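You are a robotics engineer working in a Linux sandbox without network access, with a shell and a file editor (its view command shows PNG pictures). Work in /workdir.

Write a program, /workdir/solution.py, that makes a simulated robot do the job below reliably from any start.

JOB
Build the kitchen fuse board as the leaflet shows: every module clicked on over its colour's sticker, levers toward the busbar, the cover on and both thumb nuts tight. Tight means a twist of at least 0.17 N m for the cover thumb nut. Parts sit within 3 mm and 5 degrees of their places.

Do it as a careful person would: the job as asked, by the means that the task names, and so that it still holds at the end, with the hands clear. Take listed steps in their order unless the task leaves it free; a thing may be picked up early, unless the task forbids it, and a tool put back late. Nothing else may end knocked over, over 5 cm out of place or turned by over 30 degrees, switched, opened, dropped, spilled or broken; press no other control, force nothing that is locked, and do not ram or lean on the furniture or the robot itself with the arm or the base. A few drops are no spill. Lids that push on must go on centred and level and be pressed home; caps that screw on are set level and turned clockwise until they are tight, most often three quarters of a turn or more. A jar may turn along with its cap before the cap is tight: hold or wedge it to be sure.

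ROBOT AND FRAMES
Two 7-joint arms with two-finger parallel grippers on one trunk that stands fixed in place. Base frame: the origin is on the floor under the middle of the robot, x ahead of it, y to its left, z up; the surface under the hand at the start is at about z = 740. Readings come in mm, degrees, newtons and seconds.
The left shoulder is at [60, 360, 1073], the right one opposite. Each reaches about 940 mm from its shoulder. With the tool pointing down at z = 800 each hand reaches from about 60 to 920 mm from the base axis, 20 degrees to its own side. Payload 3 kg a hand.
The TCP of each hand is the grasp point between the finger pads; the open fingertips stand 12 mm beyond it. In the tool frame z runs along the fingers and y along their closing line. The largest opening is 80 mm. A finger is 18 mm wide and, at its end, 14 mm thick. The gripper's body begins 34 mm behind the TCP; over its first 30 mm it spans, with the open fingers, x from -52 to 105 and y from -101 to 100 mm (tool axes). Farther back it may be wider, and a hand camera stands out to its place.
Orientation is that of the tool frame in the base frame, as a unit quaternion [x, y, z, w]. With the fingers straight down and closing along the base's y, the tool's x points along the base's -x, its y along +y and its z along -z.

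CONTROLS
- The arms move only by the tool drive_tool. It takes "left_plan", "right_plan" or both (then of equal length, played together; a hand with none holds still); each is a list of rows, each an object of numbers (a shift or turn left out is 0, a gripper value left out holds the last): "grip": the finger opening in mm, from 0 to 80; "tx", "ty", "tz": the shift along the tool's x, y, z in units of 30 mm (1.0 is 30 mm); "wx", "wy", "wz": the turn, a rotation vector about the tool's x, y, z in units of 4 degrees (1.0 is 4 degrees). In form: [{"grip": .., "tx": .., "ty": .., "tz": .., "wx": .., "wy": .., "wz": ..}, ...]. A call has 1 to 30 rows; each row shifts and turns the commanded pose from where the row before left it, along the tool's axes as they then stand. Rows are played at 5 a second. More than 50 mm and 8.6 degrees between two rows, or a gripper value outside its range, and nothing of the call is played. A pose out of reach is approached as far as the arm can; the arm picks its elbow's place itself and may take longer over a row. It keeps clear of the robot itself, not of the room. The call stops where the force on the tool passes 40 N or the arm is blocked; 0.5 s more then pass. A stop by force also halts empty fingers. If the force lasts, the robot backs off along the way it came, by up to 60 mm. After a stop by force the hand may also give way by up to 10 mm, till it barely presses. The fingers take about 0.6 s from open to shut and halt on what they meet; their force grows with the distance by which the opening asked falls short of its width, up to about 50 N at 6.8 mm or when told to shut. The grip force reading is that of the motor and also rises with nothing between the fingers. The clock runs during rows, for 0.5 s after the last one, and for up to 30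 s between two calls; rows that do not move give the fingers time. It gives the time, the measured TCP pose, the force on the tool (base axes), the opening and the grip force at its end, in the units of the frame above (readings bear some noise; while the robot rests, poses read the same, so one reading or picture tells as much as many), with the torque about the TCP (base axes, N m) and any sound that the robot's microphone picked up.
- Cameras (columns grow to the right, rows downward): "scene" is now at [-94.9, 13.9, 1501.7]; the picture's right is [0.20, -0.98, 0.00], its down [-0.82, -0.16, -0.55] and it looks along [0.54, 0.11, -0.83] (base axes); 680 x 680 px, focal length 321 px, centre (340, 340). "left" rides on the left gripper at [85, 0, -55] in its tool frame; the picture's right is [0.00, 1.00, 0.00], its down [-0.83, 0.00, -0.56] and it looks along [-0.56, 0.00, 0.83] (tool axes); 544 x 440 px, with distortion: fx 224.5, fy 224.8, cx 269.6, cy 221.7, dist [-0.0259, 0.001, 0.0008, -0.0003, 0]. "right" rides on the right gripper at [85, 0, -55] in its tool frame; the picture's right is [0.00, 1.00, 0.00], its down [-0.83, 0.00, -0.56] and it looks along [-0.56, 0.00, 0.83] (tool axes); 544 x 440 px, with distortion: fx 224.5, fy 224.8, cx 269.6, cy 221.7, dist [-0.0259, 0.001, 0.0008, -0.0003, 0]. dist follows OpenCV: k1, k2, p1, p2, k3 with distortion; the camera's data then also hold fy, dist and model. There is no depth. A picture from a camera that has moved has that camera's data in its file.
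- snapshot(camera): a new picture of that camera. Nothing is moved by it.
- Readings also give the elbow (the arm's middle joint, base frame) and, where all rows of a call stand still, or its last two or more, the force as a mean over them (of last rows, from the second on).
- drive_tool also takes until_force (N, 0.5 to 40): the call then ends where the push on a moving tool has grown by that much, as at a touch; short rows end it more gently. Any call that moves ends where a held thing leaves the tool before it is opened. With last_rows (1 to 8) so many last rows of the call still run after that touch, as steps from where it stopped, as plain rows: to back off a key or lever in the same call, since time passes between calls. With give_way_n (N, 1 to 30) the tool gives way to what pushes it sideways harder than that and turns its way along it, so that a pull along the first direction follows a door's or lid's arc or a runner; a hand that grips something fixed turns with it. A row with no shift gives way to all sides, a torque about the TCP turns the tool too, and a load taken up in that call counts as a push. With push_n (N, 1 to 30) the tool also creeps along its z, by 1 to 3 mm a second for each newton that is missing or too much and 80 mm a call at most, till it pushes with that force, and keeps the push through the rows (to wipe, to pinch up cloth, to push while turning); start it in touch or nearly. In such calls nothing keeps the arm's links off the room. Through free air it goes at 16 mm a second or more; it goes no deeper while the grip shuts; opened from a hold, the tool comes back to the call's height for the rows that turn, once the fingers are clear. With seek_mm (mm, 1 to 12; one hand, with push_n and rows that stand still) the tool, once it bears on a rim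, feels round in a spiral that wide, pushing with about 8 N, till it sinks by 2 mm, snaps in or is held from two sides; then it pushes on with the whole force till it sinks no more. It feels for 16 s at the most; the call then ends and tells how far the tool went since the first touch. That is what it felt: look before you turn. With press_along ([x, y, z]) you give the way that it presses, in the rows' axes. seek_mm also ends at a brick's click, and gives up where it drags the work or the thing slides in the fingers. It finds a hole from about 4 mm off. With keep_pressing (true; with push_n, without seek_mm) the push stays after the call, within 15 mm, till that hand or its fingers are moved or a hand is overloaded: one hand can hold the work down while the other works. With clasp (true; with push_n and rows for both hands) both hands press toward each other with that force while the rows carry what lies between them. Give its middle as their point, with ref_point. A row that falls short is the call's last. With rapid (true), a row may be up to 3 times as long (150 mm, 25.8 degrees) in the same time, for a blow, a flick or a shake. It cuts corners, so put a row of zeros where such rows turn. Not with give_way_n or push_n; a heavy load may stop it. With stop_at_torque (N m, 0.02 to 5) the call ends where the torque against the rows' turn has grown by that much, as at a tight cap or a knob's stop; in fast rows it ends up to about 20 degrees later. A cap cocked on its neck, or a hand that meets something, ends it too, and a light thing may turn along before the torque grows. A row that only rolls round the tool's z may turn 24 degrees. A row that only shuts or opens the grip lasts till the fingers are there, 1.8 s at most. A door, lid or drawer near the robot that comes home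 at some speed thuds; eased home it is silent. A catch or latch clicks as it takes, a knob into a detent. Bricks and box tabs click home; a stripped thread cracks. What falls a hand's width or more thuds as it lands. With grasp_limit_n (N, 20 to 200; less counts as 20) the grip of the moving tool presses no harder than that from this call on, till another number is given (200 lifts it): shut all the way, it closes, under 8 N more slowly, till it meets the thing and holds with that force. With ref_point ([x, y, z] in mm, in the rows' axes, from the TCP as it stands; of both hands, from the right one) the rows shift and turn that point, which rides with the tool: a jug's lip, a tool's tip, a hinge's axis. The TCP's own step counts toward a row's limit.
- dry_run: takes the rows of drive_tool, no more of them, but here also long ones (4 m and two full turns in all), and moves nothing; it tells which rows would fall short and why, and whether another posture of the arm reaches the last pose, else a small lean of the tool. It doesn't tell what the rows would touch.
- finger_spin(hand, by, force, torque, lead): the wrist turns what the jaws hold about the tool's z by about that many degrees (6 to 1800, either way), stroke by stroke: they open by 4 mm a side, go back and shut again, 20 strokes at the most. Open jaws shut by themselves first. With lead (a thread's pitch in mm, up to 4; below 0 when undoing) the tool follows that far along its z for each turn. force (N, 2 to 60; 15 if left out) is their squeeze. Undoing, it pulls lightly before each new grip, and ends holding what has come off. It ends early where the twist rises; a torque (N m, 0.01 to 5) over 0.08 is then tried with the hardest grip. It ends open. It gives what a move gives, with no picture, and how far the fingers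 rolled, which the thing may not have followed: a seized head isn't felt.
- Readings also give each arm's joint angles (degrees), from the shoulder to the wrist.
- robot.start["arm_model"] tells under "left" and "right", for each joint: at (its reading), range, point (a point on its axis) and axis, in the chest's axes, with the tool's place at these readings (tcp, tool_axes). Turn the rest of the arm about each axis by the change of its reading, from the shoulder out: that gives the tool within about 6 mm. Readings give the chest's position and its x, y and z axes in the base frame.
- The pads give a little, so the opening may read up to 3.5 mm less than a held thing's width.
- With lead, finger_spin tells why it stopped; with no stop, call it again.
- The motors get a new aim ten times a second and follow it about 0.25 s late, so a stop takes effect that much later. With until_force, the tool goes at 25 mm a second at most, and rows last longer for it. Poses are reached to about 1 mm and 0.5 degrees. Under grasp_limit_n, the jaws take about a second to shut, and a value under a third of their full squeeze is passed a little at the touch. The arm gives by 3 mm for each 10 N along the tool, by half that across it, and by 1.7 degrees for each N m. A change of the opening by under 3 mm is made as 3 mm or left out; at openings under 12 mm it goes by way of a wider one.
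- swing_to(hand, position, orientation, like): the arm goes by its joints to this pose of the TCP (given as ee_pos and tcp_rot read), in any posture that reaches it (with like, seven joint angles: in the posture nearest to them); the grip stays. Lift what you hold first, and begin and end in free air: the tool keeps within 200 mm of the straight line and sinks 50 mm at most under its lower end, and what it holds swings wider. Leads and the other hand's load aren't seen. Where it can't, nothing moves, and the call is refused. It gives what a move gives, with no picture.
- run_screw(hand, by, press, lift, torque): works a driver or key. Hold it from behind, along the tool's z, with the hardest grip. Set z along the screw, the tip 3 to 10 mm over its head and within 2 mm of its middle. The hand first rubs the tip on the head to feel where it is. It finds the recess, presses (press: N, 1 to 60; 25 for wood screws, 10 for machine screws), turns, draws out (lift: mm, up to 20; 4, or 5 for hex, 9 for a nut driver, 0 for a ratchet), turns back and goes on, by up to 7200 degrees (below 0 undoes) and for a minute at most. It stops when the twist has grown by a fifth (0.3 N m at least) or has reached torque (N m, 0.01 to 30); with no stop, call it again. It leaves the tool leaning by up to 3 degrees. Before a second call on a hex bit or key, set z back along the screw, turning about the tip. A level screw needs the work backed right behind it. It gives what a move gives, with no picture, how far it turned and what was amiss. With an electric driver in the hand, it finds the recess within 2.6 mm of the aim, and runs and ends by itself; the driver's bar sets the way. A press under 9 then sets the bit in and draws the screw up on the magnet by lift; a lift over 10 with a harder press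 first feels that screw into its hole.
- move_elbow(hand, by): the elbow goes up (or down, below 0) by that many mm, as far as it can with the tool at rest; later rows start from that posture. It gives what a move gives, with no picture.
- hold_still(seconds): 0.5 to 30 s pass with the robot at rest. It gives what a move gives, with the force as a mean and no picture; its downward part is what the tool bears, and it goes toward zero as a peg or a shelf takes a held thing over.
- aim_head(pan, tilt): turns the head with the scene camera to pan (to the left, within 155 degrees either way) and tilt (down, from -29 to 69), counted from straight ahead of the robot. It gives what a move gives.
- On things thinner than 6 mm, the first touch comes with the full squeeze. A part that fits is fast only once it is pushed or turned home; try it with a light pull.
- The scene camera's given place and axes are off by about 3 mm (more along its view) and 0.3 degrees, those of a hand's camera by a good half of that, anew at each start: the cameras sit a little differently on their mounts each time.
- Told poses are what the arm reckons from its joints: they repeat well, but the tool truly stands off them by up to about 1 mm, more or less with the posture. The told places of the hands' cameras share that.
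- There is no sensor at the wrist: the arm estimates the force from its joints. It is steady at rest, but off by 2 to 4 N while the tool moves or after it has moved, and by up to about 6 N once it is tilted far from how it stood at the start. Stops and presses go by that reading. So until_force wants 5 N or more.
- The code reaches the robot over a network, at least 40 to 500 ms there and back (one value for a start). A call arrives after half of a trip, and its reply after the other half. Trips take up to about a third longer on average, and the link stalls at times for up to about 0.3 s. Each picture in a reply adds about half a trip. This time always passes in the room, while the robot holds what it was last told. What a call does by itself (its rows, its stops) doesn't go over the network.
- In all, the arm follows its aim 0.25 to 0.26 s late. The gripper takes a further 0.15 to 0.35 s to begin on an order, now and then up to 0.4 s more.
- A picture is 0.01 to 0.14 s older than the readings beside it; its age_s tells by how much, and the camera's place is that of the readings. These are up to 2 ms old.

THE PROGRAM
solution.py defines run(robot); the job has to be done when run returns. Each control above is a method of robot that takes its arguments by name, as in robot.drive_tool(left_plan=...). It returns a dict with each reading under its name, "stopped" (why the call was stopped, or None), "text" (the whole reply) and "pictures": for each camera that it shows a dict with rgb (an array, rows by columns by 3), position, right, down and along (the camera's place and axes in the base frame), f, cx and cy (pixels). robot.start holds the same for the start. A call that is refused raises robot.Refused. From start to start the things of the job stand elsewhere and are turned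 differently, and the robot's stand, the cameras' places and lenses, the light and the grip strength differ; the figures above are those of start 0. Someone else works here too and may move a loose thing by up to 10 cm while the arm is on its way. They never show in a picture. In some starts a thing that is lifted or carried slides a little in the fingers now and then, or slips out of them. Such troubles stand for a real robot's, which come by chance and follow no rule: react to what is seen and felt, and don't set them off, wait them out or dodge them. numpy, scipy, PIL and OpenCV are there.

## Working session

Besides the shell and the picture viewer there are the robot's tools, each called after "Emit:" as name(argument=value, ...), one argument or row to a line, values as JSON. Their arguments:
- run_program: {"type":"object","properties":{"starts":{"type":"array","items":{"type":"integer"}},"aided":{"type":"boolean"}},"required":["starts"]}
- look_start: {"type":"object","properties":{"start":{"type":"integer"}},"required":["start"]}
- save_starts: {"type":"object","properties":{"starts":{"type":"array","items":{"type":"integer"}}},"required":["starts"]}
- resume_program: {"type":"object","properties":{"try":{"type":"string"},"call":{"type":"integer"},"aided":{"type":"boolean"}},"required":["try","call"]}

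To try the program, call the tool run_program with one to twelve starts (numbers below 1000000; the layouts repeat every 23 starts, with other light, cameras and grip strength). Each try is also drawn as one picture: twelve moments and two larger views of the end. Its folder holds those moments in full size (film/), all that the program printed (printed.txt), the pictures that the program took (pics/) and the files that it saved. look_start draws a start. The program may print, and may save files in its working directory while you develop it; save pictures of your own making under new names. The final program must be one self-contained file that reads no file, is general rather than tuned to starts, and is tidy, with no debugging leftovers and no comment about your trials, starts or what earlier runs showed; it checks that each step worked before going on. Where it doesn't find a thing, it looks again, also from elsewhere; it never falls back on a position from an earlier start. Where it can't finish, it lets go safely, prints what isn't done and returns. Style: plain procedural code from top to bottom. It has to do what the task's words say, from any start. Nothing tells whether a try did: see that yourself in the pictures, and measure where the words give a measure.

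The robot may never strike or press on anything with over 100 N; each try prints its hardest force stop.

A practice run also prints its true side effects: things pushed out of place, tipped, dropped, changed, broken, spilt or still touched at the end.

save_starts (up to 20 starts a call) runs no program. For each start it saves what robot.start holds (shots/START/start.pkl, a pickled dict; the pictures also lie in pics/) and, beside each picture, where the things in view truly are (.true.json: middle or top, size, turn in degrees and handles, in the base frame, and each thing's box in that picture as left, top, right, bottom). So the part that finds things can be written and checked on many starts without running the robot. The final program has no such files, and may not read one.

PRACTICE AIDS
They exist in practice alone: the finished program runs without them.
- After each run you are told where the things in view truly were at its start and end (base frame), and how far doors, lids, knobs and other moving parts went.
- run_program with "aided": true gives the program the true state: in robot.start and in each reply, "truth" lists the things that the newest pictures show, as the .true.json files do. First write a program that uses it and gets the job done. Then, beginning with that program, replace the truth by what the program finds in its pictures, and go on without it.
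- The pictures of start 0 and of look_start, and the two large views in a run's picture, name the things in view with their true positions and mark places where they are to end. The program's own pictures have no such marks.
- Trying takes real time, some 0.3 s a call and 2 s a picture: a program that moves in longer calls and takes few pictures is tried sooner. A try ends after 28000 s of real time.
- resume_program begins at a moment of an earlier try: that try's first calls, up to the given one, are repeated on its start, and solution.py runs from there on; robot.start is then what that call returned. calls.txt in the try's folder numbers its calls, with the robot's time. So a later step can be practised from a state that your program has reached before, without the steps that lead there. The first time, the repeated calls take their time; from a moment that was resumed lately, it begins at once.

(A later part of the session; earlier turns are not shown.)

```bash
cd /workdir; cat src/37_fallen.py; cat src/90_run.py
```

```text
# ---------------------------------------------------------------- finding a thing that has fallen, however it lies

def cells_of(points):
    """Row and column indices into maps of the table."""
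    cells = np.clip((points[..., :2] - AREA[0]) / CELL + 0.5, 0, np.array(JOB['over table'].shape[::-1]) - 1).astype(np.int32)
    return cells[..., 1], cells[..., 0]


def height_map(points):
    heights = np.full(JOB['over table'].shape, JOB['table'], np.float32)
    np.maximum.at(heights, cells_of(points), points[:, 2])
    return cv2.morphologyEx(heights, cv2.MORPH_CLOSE, np.ones((3, 3), np.uint8))


def foreseen(view, things):
    """The depth and the colour (-1: unknown) that each pixel of the halved picture has if only those things are there."""
    rows, columns = np.indices((BODY_ROW // 2, view['image'].shape[1] // 2)).reshape(2, -1) * 2 + 0.5
    rays = np.c_[(np.c_[columns, rows] - view['centre']) / view['focal'], 0 * rows + 1] @ view['camera'][:3, :3].T
    eye, inland = view['camera'][:3, 3], cv2.erode(JOB['over table'], np.ones((9, 9), np.uint8), borderValue=0)
    depths = (JOB['table'] - eye[2]) / np.minimum(rays[:, 2], -0.01)
    paints = np.where(inland[cells_of(eye + depths[:, None] * rays)], 0, -1)
    for thing in things:
        model, start, ways = MODELS[thing['kind']], apply(np.linalg.inv(thing['pose']), [eye]), rays @ thing['pose'][:3, :3]
        near = np.flatnonzero(crosses(start, ways, bounds(model['boxes']), np.inf))
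        enter, leave = passage(start, ways[near], model['boxes'])
        enter[enter >= leave] = np.inf
        nearer = enter.min(1) < depths[near]
        depths[near[nearer]], paints[near[nearer]] = enter.min(1)[nearer], model['colours'][enter.argmin(1)][nearer]
    tops = cv2.dilate(height_map(JOB['fixtures']), np.ones((5, 5), np.uint8))
    for share in np.linspace(0.3, 0.99, 24):
        points = eye + share * depths[:, None] * rays
        paints[tops[cells_of(points)] > points[:, 2]] = -1
    return depths.reshape(BODY_ROW // 2, -1) * (open_pixels(view)[:BODY_ROW:2, ::2] > 0), paints.reshape(BODY_ROW // 2, -1)


def clues(view, things):
    """Depths, and what speaks for one more thing: how much better each colour fits, and edges in four directions; coarse and fine."""
    depths, paints = foreseen(view, things)
    likeness = cv2.resize(memberships(view)[:BODY_ROW], depths.shape[::-1]) / np.float32(255)
    likeness[..., 1] = likeness[..., 1:3].max(2)
    explained = (cv2.dilate(np.uint8(paints[..., None] == np.arange(len(COLOURS))), np.ones((2, 2), np.uint8)) * likeness).max(2)
    across, down = (slopes[:BODY_ROW] for slopes in gradients(view))
    slopes = np.dstack([np.linalg.norm(down * np.cos(turn) - across * np.sin(turn), axis=2) for turn in np.radians([0, 45, 90, 135])])
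    edges = cv2.resize(np.float32(slopes / (slopes + 10)), depths.shape[::-1])
    values = np.dstack([likeness - np.maximum(explained, 0.25)[..., None] - 0.5 * edges.max(2, keepdims=True), 2 * edges - np.roll(edges, 2, 2) - 0.2])
    values[paints < 0] = np.minimum(values[paints < 0], 0)
    coarse = cv2.GaussianBlur(values, (0, 0), 1.5) + np.float32(0.1) * (paints >= 0)[..., None]
    return [(np.pad(depths, 1), np.pad(layers, ((1, 1), (1, 1), (0, 0)))) for layers in (coarse, values)]


def probes(kind, count):
    """So many points on a thing's faces and on its edges, with their weights as seen from each of the eight corners of space."""
    model, random = MODELS[kind], np.random.default_rng(0)
    shares = np.bincount(model['paints'])[model['paints']] ** -0.5 * ((kind != 'cover') | (model['normals'][:, 2] >= 0))
    faces, edges = random.choice(len(shares), count, p=shares / shares.sum()), random.permutation(len(model['edges']))[:count]
    points = np.concatenate([model['faces'][faces], model['edges'][edges]])
    shown = [~crosses(points, way, grown(model['boxes'], -0.1), np.inf) for way in corners(np.array([[-1, -1.1, -1.2], [1, 1.1, 1.2]]))]
    return points - model['middle'], model['paints'][faces], model['directions'][edges], np.array(shown) / np.float32(count)


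def support(turns, places, probe, views, maps, heights):
    """How much the clues speak for a thing with each of those turns and middles, less how far it sinks into what is there."""
    offsets, paints, directions, weights = probe
    points = np.float32(offsets @ np.swapaxes(turns, 1, 2) + places[:, None])
    ways, total = np.float32(directions @ np.swapaxes(turns, 1, 2)), 0
    for view, (depths, values) in zip(views, maps):
        eye, axes = np.float32(view['camera'][:3, 3]), np.float32(view['camera'][:3, :3])
        local, along = (points - eye) @ axes, ways @ axes
        depth = np.maximum(local[..., 2], 1)
        x, y = local[..., 0] / depth, local[..., 1] / depth
        slant = np.arctan2(along[..., 1] - y[:, len(paints):] * along[..., 2], along[..., 0] - x[:, len(paints):] * along[..., 2])
        layers = np.c_[np.tile(paints, (len(turns), 1)), len(COLOURS) + np.int32(slant * 4 / np.pi + 4.5) % 4]
        column, row = (np.int32(np.clip((ray * view['focal'] + middle) / 2 + 1.25, 0, size - 1))
                       for ray, middle, size in zip((x, y), view['centre'], depths.shape[::-1]))
        pixels, corner = row * depths.shape[1] + column, (((eye - places)[:, None] @ turns)[:, 0] > 0) @ (1, 2, 4)
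        total += (values.take(pixels * values.shape[2] + layers) * (depth < depths.take(pixels) + 2) * weights[corner]).sum(1)
    return total / len(views) - 0.3 * np.clip(heights[cells_of(points)] - points[..., 2] - 2, 0, 8).mean(1)


def first_guesses(kind, near, scene, random, count):
    """Turns and middles that put a thing of that kind, roughly on one of its sides, where its main colour shows."""
    model = MODELS[kind]
    places = np.append(near[:2], 0) + random.uniform((-220, -220, 4), (220, 220, 50), (150000, 3))
    places[:, 2] += scene[-1][cells_of(places)]
    ball = 4 * np.r_[np.eye(3), -np.eye(3)], np.full(6, np.bincount(model['paints']).argmax()), np.zeros((0, 3)), np.full((8, 6), 1 / 6)
    scores = support(np.tile(np.eye(3), (len(places), 1, 1)), places, ball, *scene) + random.gumbel(0, 0.05, len(places))
    rests = Rotation.from_rotvec(random.choice(UPRIGHT if kind == 'cover' else UPRIGHT + SIDES + ENDS + TOP, count), degrees=True)
    tilts = Rotation.from_rotvec(random.normal(size=(count, 3)) * random.uniform(0, 40, (count, 1)), degrees=True)
    turns = (Rotation.from_euler('z', random.uniform(0, 360, (count, 1)), degrees=True) * tilts * rests).as_matrix()
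    offsets = (turns @ (random.choice(model['faces'], count) - model['middle'])[..., None])[..., 0]
    return turns, random.choice(places[np.argsort(-scores)[:1500]], count) - offsets * (0.9 if kind == 'cover' else 0.4)


def fallen(kind, near, views, others):
    """Things of that kind as they may lie near that place, on or against anything: the best guesses, varied again and again."""
    model, random = MODELS[kind], np.random.default_rng(JOB['surveys'])
    heights = height_map(np.concatenate([JOB['fixtures'], *map(top_points, others)]))
    coarse, fine = ((views, maps, heights) for maps in zip(*(clues(view, others) for view in views)))
    turns, places = first_guesses(kind, near, coarse, random, 50000)
    scores, size = support(turns, places, probes(kind, 30), *coarse), (model['radius'] / 50) ** 0.5
    for stage, count in enumerate((1200, 900, 600, 450, 300, 200, 140, 110, 80, 60, 40, 30)):
        best, tries = np.argsort(-scores)[:count], 12000 // count
        steps = random.normal(size=(count, tries, 6)) * random.uniform(0.2, 1.3, (count, tries, 1)) * 0.87 ** stage
        steps[:, 0], turns = 0, np.repeat(turns[best, None], tries, 1)
        if stage > 5:
            turns[:, 1::4] = turns[:, 1::4] @ random.choice(Rotation.create_group('O').as_matrix(), turns[:, 1::4].shape[:2])
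        turns = Rotation.from_rotvec(14 / size * steps[..., 3:].reshape(-1, 3), degrees=True).as_matrix() @ turns.reshape(-1, 3, 3)
        places = (places[best, None] + 6 * size * steps[..., :3]).reshape(-1, 3)
        scores = support(turns, places, probes(kind, 100 if stage > 5 else 40), *(fine if stage > 5 else coarse))
        best = scores.reshape(count, -1).argmax(1) + tries * np.arange(count)
        turns, places, scores = turns[best], places[best], scores[best]
    things = []
    for k in np.argsort(-scores):
        pose = frame(places[k], rotation_vector(turns[k])) @ frame(-model['middle'])
        if scores[k] > max(0.1, 0.75 * scores.max()) and all(np.abs(pose - thing['pose'])[:3].max() > 15 for thing in things):
            things.append({'kind': kind, 'pose': pose, 'match': min(1.0, 2 * scores[k]), 'fallen': True})
    note('fallen', kind, [(centre_of(t).round(), round(float(t['match']) / 2, 2)) for t in things[:4]], 'best %.2f' % scores.max())  #dev
    return things[:4]

# ---------------------------------------------------------------- the job

def begin(robot):
    start = robot.start
    chest = frame(start['chest position'])
    chest[:3, :3] = np.array(start['chest axes']).T
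    mount = frame(CAMERA_AT, (0, CAMERA_LEAN, 0)) @ frame(turn=(0, 0, 90))
    JOB.update({'robot': robot, 'reply': start, 'arms': start['arm_model'], 'chest': chest, 'mounts': dict.fromkeys(SIDE, mount),
                'tints': {}, 'table': 740.0, 'things': [], 'load': None, 'hand': 'left', 'sounds': '', 'surveys': 0, 'leeway': 0,
                'to do': steps()})
    for kind, blocks in kind_blocks().items():
        build_model(kind, blocks)


def carry_out(thing, option):
    """Makes one move and leaves the hand empty. Gives 'moved', 'seated', 'failed', or 'stuck' where no new try can help."""
    if not take(thing, option):
        return 'failed'
    if 'seat' in option:
        outcome = insert(thing, option['seat'])
    else:
        outcome = 'moved' if set_down(option['goal'], option['gap']) else 'failed'
    if JOB['load']:
        put_back(option['gap'])
    return outcome


def doubted_thing(kind, choice):
    """What to look for from close by after a setback: the thing itself if it was seen well, else one where a thing last left the hand."""
    thing = choice[0] if choice else next((thing for thing in JOB['things'] if thing['kind'] == kind), None)
    if thing and thing['merit'] > SURE_MERIT or 'left last' not in JOB:
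        return thing
    aside = flat(0, 0, 0, 137 * JOB['surveys']) @ frame((70, 0, 0))
    return {'kind': kind, 'pose': frame(centre_of(JOB['left last']) + aside[:3, 3])}


def install(kind, seats):
    """Gets a thing of that kind into its seat, looking round anew after each failure; True once it is there."""
    JOB['failed'], setbacks = [], 0
    for _ in range(30):
        choice = JOB['case'] and next_move(kind, seats)
        log_choice(kind, choice)  #dev
        start = choice and (choice[1]['hand'], tool_at(choice[0]['pose'], choice[1]))
        outcome = carry_out(*choice) if choice else 'failed'
        if outcome not in ('seated', 'moved'): print(JOB['calls'], kind, outcome)  #dev
        if outcome == 'failed':
            setbacks += 1 if choice else 2
            if setbacks > 9:
                break
            JOB['failed'] += [start] if choice else []
            checkpoint(doubted_thing(kind, choice))  #dev
            survey(doubted_thing(kind, choice))
        elif outcome != 'moved':
            return outcome == 'seated'
    return False


def run(robot):
    if not resumed(robot):  #dev
        begin(robot)
        survey()
    checkpoint()  #dev
    while JOB['to do'] and install(*JOB['to do'][0]):
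        JOB['to do'].pop(0)
        checkpoint()  #dev
    for hand in sorted(SIDE, key=lambda hand: hand != JOB['hand']):
        park(hand)
    if JOB['to do']:
        print('Not done:', ', '.join(kind for kind, _ in JOB['to do']))
    else:
        print('The fuse board is built and both nuts are tight.')
```

```bash
cd /workdir; cat src/00_head.py src/10_geometry.py src/40_arm.py src/50_obstacles.py
```

```text
"""Builds the kitchen fuse board in the leaflet's order."""
from functools import lru_cache

import cv2
import numpy as np
from scipy.spatial.transform import Rotation

JOB = {}                                   # all that is known during one run
MODELS = {}
GRASPS = {}
SIDE = {'left': 1, 'right': -1}
SHOULDER = (60.0, 360.0, 1073.0)
STRETCH = 712                              # the farthest that a wrist gets from its shoulder
EASY_LOW = np.array([-150, -90, -150, 30, -150, -25, -209.0])
EASY_HIGH = np.array([150, 95, 150, 168, 150, 170, 119.0])
CAMERA_AT, CAMERA_LEAN = (85.2, 0.0, -55.4), -34.2
COLOURS = ('table', 'white', 'grey', 'dark', 'red', 'yellow', 'orange', 'pink', 'purple', 'blue', 'green')

# Places in the case: x along the rail from the red end, y from the busbar toward the notches.
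RAIL = (('red', -81, 2), ('yellow', -45, 2), ('dark', -18, 1), ('purple', 0, 1), ('blue', 18, 1), ('orange', 36, 1),
        ('pink', 54, 1), ('green', 72, 1), ('white', 90, 1))
SOCKETS = {'earth bar': (-45.0, 57.8), 'neutral bar': (45.0, 57.8)}
BUSBAR = (10.0, -53.0)
CASE = (125, 80)                           # half its length and width
GROMMET, COVER, NUT = 22.8, 28, 16         # their heights
MODULE_TOP = 72                            # over the table, once on the rail
STUDS = ((-104.0, 56.0), (104.0, -56.0))

FINGERTIP = 12                             # beyond the TCP
BODY_ROW = 380                             # below this row of its picture the hand hides the view
FINGER_EDGES = (((9.05, 1.5, 9.53), (9.05, 13.2, 9.53)), ((9.05, 9.15, 8), (9.05, 9.15, -4.1)),
                ((9.05, 14.21, 8), (9.05, 14.21, -4.1)), ((7.5, 8.02, -5.63), (-5, 8.02, -5.63)),
                ((-8.07, 1.5, -5.63), (-8.07, 6.1, -5.63)), ((9.05, 3, -5.63), (9.05, 8.1, -5.63)),
                ((9.05, 17.02, -8), (10, 24, -20)))

# Log colour ratios (red over green, blue over green) of the paints, against white.
HUES = {'red': (1.1, -0.05), 'yellow': (0.22, -1.1), 'orange': (0.7, -0.55), 'pink': (0.62, 0.3), 'purple': (0.55, 1.0),
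        'blue': (-0.5, 0.8), 'green': (-0.8, -0.62)}
WARMTH = (0.72, -0.69)                     # the way in which sunlight shifts them
CELL, LAYER, LAYERS = 2.5, 4.0, 22         # the grid in which things are searched
UPRIGHT, SIDES, ENDS, TOP = [(0, 0, 0)], [(0, 90, 0), (0, -90, 0)], [(90, 0, 0), (-90, 0, 0)], [(0, 180, 0)]
LEANS = (0.2, 0.37, 0.53, 0.68, 0.84)      # how far over a thing may have fallen before a neighbour caught it
TWO_WAY = ('grommet', 'end stop', 'white module', 'earth bar', 'neutral bar')   # the same when turned end for end
SEARCH_ORDER = (('case', 'cover'),
                ('busbar', 'earth bar', 'neutral bar', *(colour + ' module' for colour in HUES)),
                ('dark module', 'white module', 'end stop'), ('nut', 'grommet'))
LEAST_MERIT, SURE_MERIT = 0.035, 0.11
AREA = (120, -600), (1080, 600)            # the part of the room that is searched
FARTHEST = 950                             # no hand gets at a thing that is farther ahead
TALLEST = 300                              # nothing on the table is taken to be higher
LEAFLET_SLOPE = 1.8                        # the leaflet leans back, which the views from above cannot tell
MARGINS = (12, 7, 4, 2.5, 1.5, 0.6)        # the steps in which clearance is measured
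UPRIGHT_PITCHES = (0, 7, -7, 15, -15, 27, -27, 37, -37, 48, -45, 58)
LYING_PITCHES = (0, 8, -8, 16, -16, 25, -25, -30, -35, 38, 50, 55)
LET_GO = {'grommet': 8, 'cover': 31}       # how far above its seat the fingers may have to leave a thing
RELEASE = 4                                # by how much they open there

# Where the left hand stands for each survey picture (x, y, yaw, pitch); the right hand stands 400 mm to its right.
SURVEY = ((330, 300, 0, 20), (330, 100, 0, 20), (500, 100, 0, 34), (500, 300, 0, 34), (620, 300, 180, 34), (620, 100, 180, 34),
          (800, 100, 180, 34), (800, 300, 180, 34))
SURVEY_HEIGHT = 1050
PARK = (380, 460, 1330)
# How far above its seat a thing begins to enter it.
ENTRY = {'grommet': 23, 'busbar': 11, 'earth bar': 8, 'neutral bar': 8, 'cover': 29, 'nut': 14}
HOVER = 85                                 # from this height over its seat a thing is lined up
GAP = 1.2                                  # by so much more it keeps off its neighbour on the rail until it snaps on
PRESS = 45                                 # N
TWIST = 0.45                               # N m as the arm reckons it, which leaves well over the 0.17 asked for

# ---------------------------------------------------------------- poses (4 x 4, mm and degrees)

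def frame(at=(0, 0, 0), turn=(0, 0, 0)):
    """Pose from a place and a rotation vector."""
    pose = np.eye(4)
    pose[:3, :3] = Rotation.from_rotvec(turn, degrees=True).as_matrix()
    pose[:3, 3] = at
    return pose


def flat(x, y, z, yaw=0.0):
    return frame((x, y, z), (0, 0, yaw))


def raised(pose, dz):
    return frame((0, 0, dz)) @ pose


def apply(pose, points):
    return np.asarray(points, float) @ np.swapaxes(pose[..., :3, :3], -1, -2) + pose[..., None, :3, 3]


def rotation_vector(pose):
    return Rotation.from_matrix(pose[..., :3, :3]).as_rotvec(degrees=True)


def wrap(angle):
    return (angle + 180.0) % 360.0 - 180.0


def hand_pose(at, yaw, pitch=0.0):
    """Tool pointing down, closing line level. A positive pitch lifts the camera's side."""
    return flat(*at, yaw) @ frame(turn=(0, 180 + pitch, 0))


def yaw_pitch(tool):
    yaw = np.degrees(np.arctan2(-tool[..., 0, 1], tool[..., 1, 1]))
    return yaw, np.degrees(np.arctan2(tool[..., 2, 0], -tool[..., 2, 2]))

# ---------------------------------------------------------------- arm kinematics

def forward(hand, joints):
    """Tool poses, joint axes and joint places for an array of joint readings."""
    model = JOB['arms'][hand]
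    pose = np.tile(JOB['chest'], (len(joints), 1, 1))
    axes, places = [], []
    for k in range(7):
        axis, point = np.array(model['axis'][k]), np.array(model['point'][k])
        axes.append(pose[:, :3, :3] @ axis)
        places.append(pose[:, :3, :3] @ point + pose[:, :3, 3])
        step = np.tile(np.eye(4), (len(joints), 1, 1))
        turn = np.outer(joints[:, k] - model['at'][k], axis / np.linalg.norm(axis))
        step[:, :3, :3] = Rotation.from_rotvec(turn, degrees=True).as_matrix()
        step[:, :3, 3] = point - step[:, :3, :3] @ point
        pose = pose @ step
    tool = np.eye(4)
    tool[:3, :3], tool[:3, 3] = np.array(model['tool_axes']).T, model['tcp']
    return pose @ tool, np.stack(axes, 1), np.stack(places, 1)


def bearing(hand, tool):
    offset = tool[..., :2, 3] - [SHOULDER[0], SIDE[hand] * SHOULDER[1]]
    return np.degrees(np.arctan2(offset[..., 1], offset[..., 0]))


def stretch(hand, tool):
    """How far from its shoulder the wrist has to be for the tool to have that pose."""
    offset = np.multiply(SHOULDER, (1, SIDE[hand], 1)) - apply(tool, [(0, 0, -207)])[0]
    along = offset @ tool[:3, 2]
    return np.hypot(along, np.sqrt(offset @ offset - along ** 2) - 88)


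def inverse(hand, tools):
    """Elbow-up joint angles for an array of tool poses, and how easy each is (degrees to spare, below 0: out of reach)."""
    low, high = np.array(JOB['arms'][hand]['range']).T
    low, high = np.maximum(low, EASY_LOW), np.minimum(high, EASY_HIGH)
    azimuth, yaw = bearing(hand, tools), yaw_pitch(tools)[0]
    joints = np.tile([0.0, 25, 0, 105, 0, 50, 0], (len(tools), 1))
    joints[:, 0] = -SIDE[hand] * azimuth
    middle = (low[6] + high[6]) / 2
    joints[:, 6] = middle + wrap(SIDE[hand] * (yaw - azimuth) - middle)
    for _ in range(25):
        pose, axes, places = forward(hand, joints)
        miss = np.c_[(tools[:, :3, 3] - pose[:, :3, 3]) / 300,
                     np.radians(rotation_vector(tools[:, :3, :3] @ np.swapaxes(pose[:, :3, :3], 1, 2)))]
        jacobian = np.concatenate([np.cross(axes, pose[:, None, :3, 3] - places) / 300, axes], 2)
        jacobian[:, 2] = 0
        normal = np.swapaxes(jacobian, 1, 2) @ jacobian + 0.002 * np.eye(6)
        step = np.degrees(jacobian @ np.linalg.solve(normal, miss[..., None]))[..., 0]
        joints = np.clip(joints + step * np.minimum(1, 20 / (abs(step).max(1, keepdims=True) + 1e-9)), low, high)
    spare = np.minimum(joints - low, high - joints).min(1)
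    return joints, np.where(np.linalg.norm(miss, axis=1) < 0.005, spare, -1.0)


# ---------------------------------------------------------------- moving

def call(control, **arguments):
    try:
        JOB['reply'] = getattr(JOB['robot'], control)(**arguments)
    except JOB['robot'].Refused as refusal:
        JOB['reply'] = dict(JOB['reply'], stopped='refused', text=str(refusal))
    JOB['sounds'] += ''.join(line for line in JOB['reply']['text'].splitlines() if line.startswith('heard'))
    log_call(control, arguments)  #dev


def tool_now(hand):
    pose = frame(JOB['reply'][hand + '_ee_pos'])
    pose[:3, :3] = Rotation.from_quat(JOB['reply'][hand + '_tcp_rot']).as_matrix()
    return pose


def joints_now(hand):
    return np.array(JOB['reply'][hand + '_joint angles'])


def opening(hand):
    return JOB['reply'][hand + '_opening']


def force_now(hand):
    return np.array(JOB['reply'][hand + '_contact_force'])


def rows_through(poses):
    rows = []
    for here, there in zip(poses, poses[1:]):
        step = np.linalg.inv(here) @ there
        values = np.r_[step[:3, 3] / 30, rotation_vector(step) / 4]
        rows.append(dict(zip(('tx', 'ty', 'tz', 'wx', 'wy', 'wz'), map(float, values))))
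    return rows


def line(start, end, step=45.0, roll=None):
    """Poses along a straight line; roll is the turn about the vertical, where it is not the shortest."""
    if roll is None:
        roll = wrap(yaw_pitch(end)[0] - yaw_pitch(start)[0])
    rest = rotation_vector(np.linalg.inv(flat(0, 0, 0, roll) @ start) @ end)
    shift = end[:3, 3] - start[:3, 3]
    count = int(max(1, np.ceil(np.linalg.norm(shift) / step), np.ceil(np.hypot(roll, np.linalg.norm(rest)) / 8.0)))
    poses = []
    for share in np.linspace(0, 1, count + 1):
        pose = flat(0, 0, 0, roll * share) @ start @ frame(turn=rest * share)
        pose[:3, 3] = start[:3, 3] + shift * share
        poses.append(pose)
    return poses


def drive(hand, poses, grip=None, **options):
    """Plays a path; True if it ran to its end."""
    rows = rows_through(poses)
    if grip is not None:
        rows[0]['grip'] = float(grip)
    for first in range(0, len(rows), 30):
        call('drive_tool', **{hand + '_plan': rows[first:first + 30]}, **options)
        if JOB['reply']['stopped'] or 'out of reach' in JOB['reply']['text']:
            return False
    return True


def move(hand, goal, step=45.0, **options):
    return drive(hand, line(tool_now(hand), goal, step), **options)


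def set_grip(hand, width, **options):
    call('drive_tool', **{hand + '_plan': [{'grip': float(width)}]}, **options)


def settle(hand, goal, within=0.7):
    """Aims at the goal again until the tool stands there."""
    for _ in range(4):
        if not move(hand, goal):
            return False
        if np.linalg.norm(tool_now(hand)[:3, 3] - goal[:3, 3]) < within:
            break
    return True


def lower(hand, goal, least, touch=6):
    """Lets the tool down to the least height over the goal, or until it bears; gives the height it got to."""
    rest, aim = force_now(hand)[2], tool_now(hand)[2, 3] - goal[2, 3]
    while aim > least and force_now(hand)[2] < rest + touch:
        step = max(4, 0.6 * (aim - least))
        aim = max(least, aim - step)
        if not move(hand, raised(goal, aim), step=min(5, step / 2), until_force=touch):
            break
    return tool_now(hand)[2, 3] - goal[2, 3]


def press(hand, most):
    """Pushes straight down, giving way sideways, until something snaps in or the force is reached; then eases off."""
    start, shift, snaps = tool_now(hand)[:3, 3], np.zeros(3), JOB['sounds'].count('snap')
    inward = -flat(0, 0, 0, bearing(hand, tool_now(hand)))[:2, 0]
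    for _ in range(20):
        push = force_now(hand)
        note('     push', push, 'z %.1f' % (tool_now(hand)[2, 3] - start[2]))  #dev
        if push[2] > most or JOB['sounds'].count('snap') > snaps:
            break
        depth = np.clip((most - push[2]) / 2.5, 0.8, 2.5)
        step = np.append(0.2 * depth * inward * (push[2] > 3) + np.clip(0.08 * push[:2], -1, 1), -depth)
        if not move(hand, frame(step) @ tool_now(hand)):
            return
        shift += step
    move(hand, frame(tool_now(hand)[:3, 3] - start - shift) @ tool_now(hand))


def swing(hand, goal, joints, straight):
    """Swings to the goal. Where the arm finds no way, it is led there in a straight line or along its joints' way."""
    quaternion = Rotation.from_matrix(goal[:3, :3]).as_quat()
    call('swing_to', hand=hand, position=goal[:3, 3].tolist(), orientation=quaternion.tolist(), like=joints.tolist())
    if JOB['reply']['stopped'] != 'refused':
        return not JOB['reply']['stopped']
    count = int(abs(joints - joints_now(hand)) @ [0.4, 0.4, 0.4, 0.3, 0.15, 0.15, 0.15]) + 2
    by_joints = forward(hand, np.linspace(joints_now(hand), joints, count))[0]
    note('swing refused', joints_now(hand), joints, count, straight)  #dev
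    return drive(hand, line_to(hand, goal) if straight else by_joints) and move(hand, goal)


def line_to(hand, goal):
    """Poses along a straight line to the goal, turning the way that keeps the wrist within its range."""
    start, joints = tool_now(hand), inverse(hand, goal[None])[0][0]
    expected = SIDE[hand] * (joints[6] - joints_now(hand)[6]) + bearing(hand, goal) - bearing(hand, start)
    return line(start, goal, roll=expected + wrap(yaw_pitch(goal)[0] - yaw_pitch(start)[0] - expected))


def move_both(goals):
    rows = {hand: rows_through(line_to(hand, goal)) for hand, goal in goals.items()}
    count = max(map(len, rows.values())) + 1
    rows = {hand: part + [{}] * (count - len(part)) for hand, part in rows.items()}
    for first in range(0, count, 30):
        call('drive_tool', **{hand + '_plan': part[first:first + 30] for hand, part in rows.items()})

# ---------------------------------------------------------------- what stands in the way

def footprint(thing, low, step):
    outline = (apply(thing['pose'], MODELS[thing['kind']]['edges'])[:, :2] - low) / step
    return cv2.convexHull(np.round(outline).astype(np.int32))


def top_of(thing):
    return apply(thing['pose'], MODELS[thing['kind']]['edges'])[:, 2].max() - JOB['table']


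def behind_foot(points):
    """How far the points of the leaflet's footprint lie behind its foot, the long side toward the middle of the table."""
    turns = np.radians(np.arange(360))
    ways = np.c_[np.cos(turns), np.sin(turns)]
    depths = points @ ways[ways @ (points.mean(0) - [550, 0]) > 0].T
    depths -= depths.min(0)
    return depths[:, depths.mean(0).argmin()]


def strangers(views, things, over_table):
    """Top points of all else that stands on the table: what no view sees past, apart from the known things."""
    step, low = 2 * CELL, np.array(AREA[0])
    over_table = over_table[::2, ::2]
    floors = []
    for view in views:
        floor = np.where(memberships(view)[..., 0] > 110, 1, 0).astype(np.uint8)
        floor = np.where(cv2.erode(floor, np.ones((2, 2), np.uint8)) > 0, 255, 0).astype(np.uint8)
        for thing in sorted(things, key=top_of):
            pixels, depth = project(view, apply(thing['pose'], corners(grown(MODELS[thing['kind']]['boxes'], 2))))
            if depth.min() > 30:
                shape = np.zeros_like(floor)
                for box in pixels.reshape(-1, 8, 2):
                    cv2.fillConvexPoly(shape, cv2.convexHull(box.astype(np.int32)), int(255 - top_of(thing)))
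                floor = np.maximum(floor, shape)
        floors.append(floor * (open_pixels(view) > 0))
    heights = np.full(over_table.shape, TALLEST, np.float32)
    for height in range(TALLEST - 10, -1, -10):
        votes = sum((plane_picture(view, floor, low, heights.shape[::-1], step, height) >= max(255 - height, 150)).astype(int)
                    for view, floor in zip(views, floors))
        heights[votes >= 2] = height
    known = np.zeros(heights.shape, np.uint8)
    for thing in sorted(things, key=top_of):
        cv2.fillConvexPoly(known, footprint(thing, low, step), int(top_of(thing)) + 20)
    heights[(heights <= cv2.dilate(known, np.ones((9, 9), np.uint8))) | (cv2.erode(over_table, np.ones((5, 5), np.uint8)) == 0)] = 0
    heights = cv2.dilate(cv2.morphologyEx(heights, cv2.MORPH_OPEN, np.ones((3, 3), np.uint8)), np.ones((2, 2), np.uint8))
    rows, columns = np.nonzero(heights)
    points = np.c_[low[0] + columns * step, low[1] + rows * step, heights[rows, columns]]
    labels = cv2.connectedComponents((heights > 0).astype(np.uint8))[1][rows, columns]
    leaflet = labels == np.bincount(labels, points[:, 2], 1).argmax()
    if leaflet.sum() * step ** 2 > 40000:
        points[leaflet, 2] = np.minimum(points[leaflet, 2], 20 + LEAFLET_SLOPE * behind_foot(points[leaflet, :2]))
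    return points + [0, 0, JOB['table']]


def top_points(thing):
    model = MODELS[thing['kind']]
    return apply(thing['pose'], np.concatenate([model['edges'], model['faces'][model['normals'] @ thing['pose'][2, :3] > 0.5]]))


def others_than(*things):
    return [other for other in JOB['things'] if all(other['number'] != thing['number'] for thing in things)]


def obstacles(things):
    """Points that stand for columns down to the table."""
    return np.concatenate([JOB['strangers'], *map(top_points, things)])


def clearance(pose, boxes, points, most=MARGINS[0]):
    """By how much the boxes, let down from above to that pose, miss the points."""
    extent = apply(pose, corners(grown(boxes, most)))
    low, high = extent.min(0), extent.max(0)
    points = points[(points[:, 2] > low[2]) & (points[:, 0] > low[0]) & (points[:, 0] < high[0])]
    local = apply(np.linalg.inv(pose), points[(points[:, 1] > low[1]) & (points[:, 1] < high[1])])
    for margin in MARGINS:
        if margin <= most:
            local = local[crosses(local, -pose[2, :3], grown(boxes, margin), 1000)]
            if not len(local):
                return margin
    return 0


def hand_clearance(tool, gap, points):
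    body = clearance(tool, body_boxes(), points)
    return min(body, clearance(tool, finger_boxes(gap), points)) if body > 0.6 else 0


def arm_clearance(hand, joints, points):
    """By how much wrist and forearm, as a chain of balls, miss the table and the points."""
    tool, axes, places = (part[0] for part in forward(hand, joints[None]))
    elbow, wrist = places[3], places[5]
    balls = [(tool[:3, 3] - 200 * tool[:3, 2], 58), (wrist + 70 * axes[5], 58), (wrist - 70 * axes[5], 58), (wrist, 62)]
    balls += [(wrist + share * (elbow - wrist), 85) for share in (0.3, 0.55, 0.8, 1.0)]
    least = np.inf
    for centre, radius in balls:
        near = points[points[:, 2] > centre[2] - radius - 30] - centre
        near[:, 2] = np.minimum(near[:, 2], 0)
        least = min(least, centre[2] - JOB['table'] - radius, np.linalg.norm(near, axis=1).min(initial=np.inf) - radius + JOB['leeway'])
    return least


def free_spots(points, radius):
    """Open places on the table, the roomiest first."""
    low = np.array(AREA[0])
    free = JOB['over table'].copy()
    cells = np.round((points[:, :2] - low) / CELL).astype(int)
    cells = cells[((cells >= 0) & (cells < free.shape[::-1])).all(1)]
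    inland = cv2.distanceTransform(np.pad(free, 1), cv2.DIST_L2, 5)[1:-1, 1:-1] * CELL
    free[:] = 1
    free[cells[:, 1], cells[:, 0]] = 0
    room = np.minimum(cv2.distanceTransform(free, cv2.DIST_L2, 5) * CELL, 130) * (inland > radius + 25)
    rows, columns = np.indices(room.shape)
    x, y = low[0] + columns * CELL, low[1] + rows * CELL
    worth = np.where((room > radius + 12) & (x < 820), room - 0.15 * np.hypot(x - 480, y) + 100, 0)
    spots = []
    while len(spots) < 12 and worth.max() > 0:
        best = np.unravel_index(worth.argmax(), worth.shape)
        spots.append((x[best], y[best], room[best]))
        worth[np.hypot(x - x[best], y - y[best]) < 60] = 0
    return spots
```

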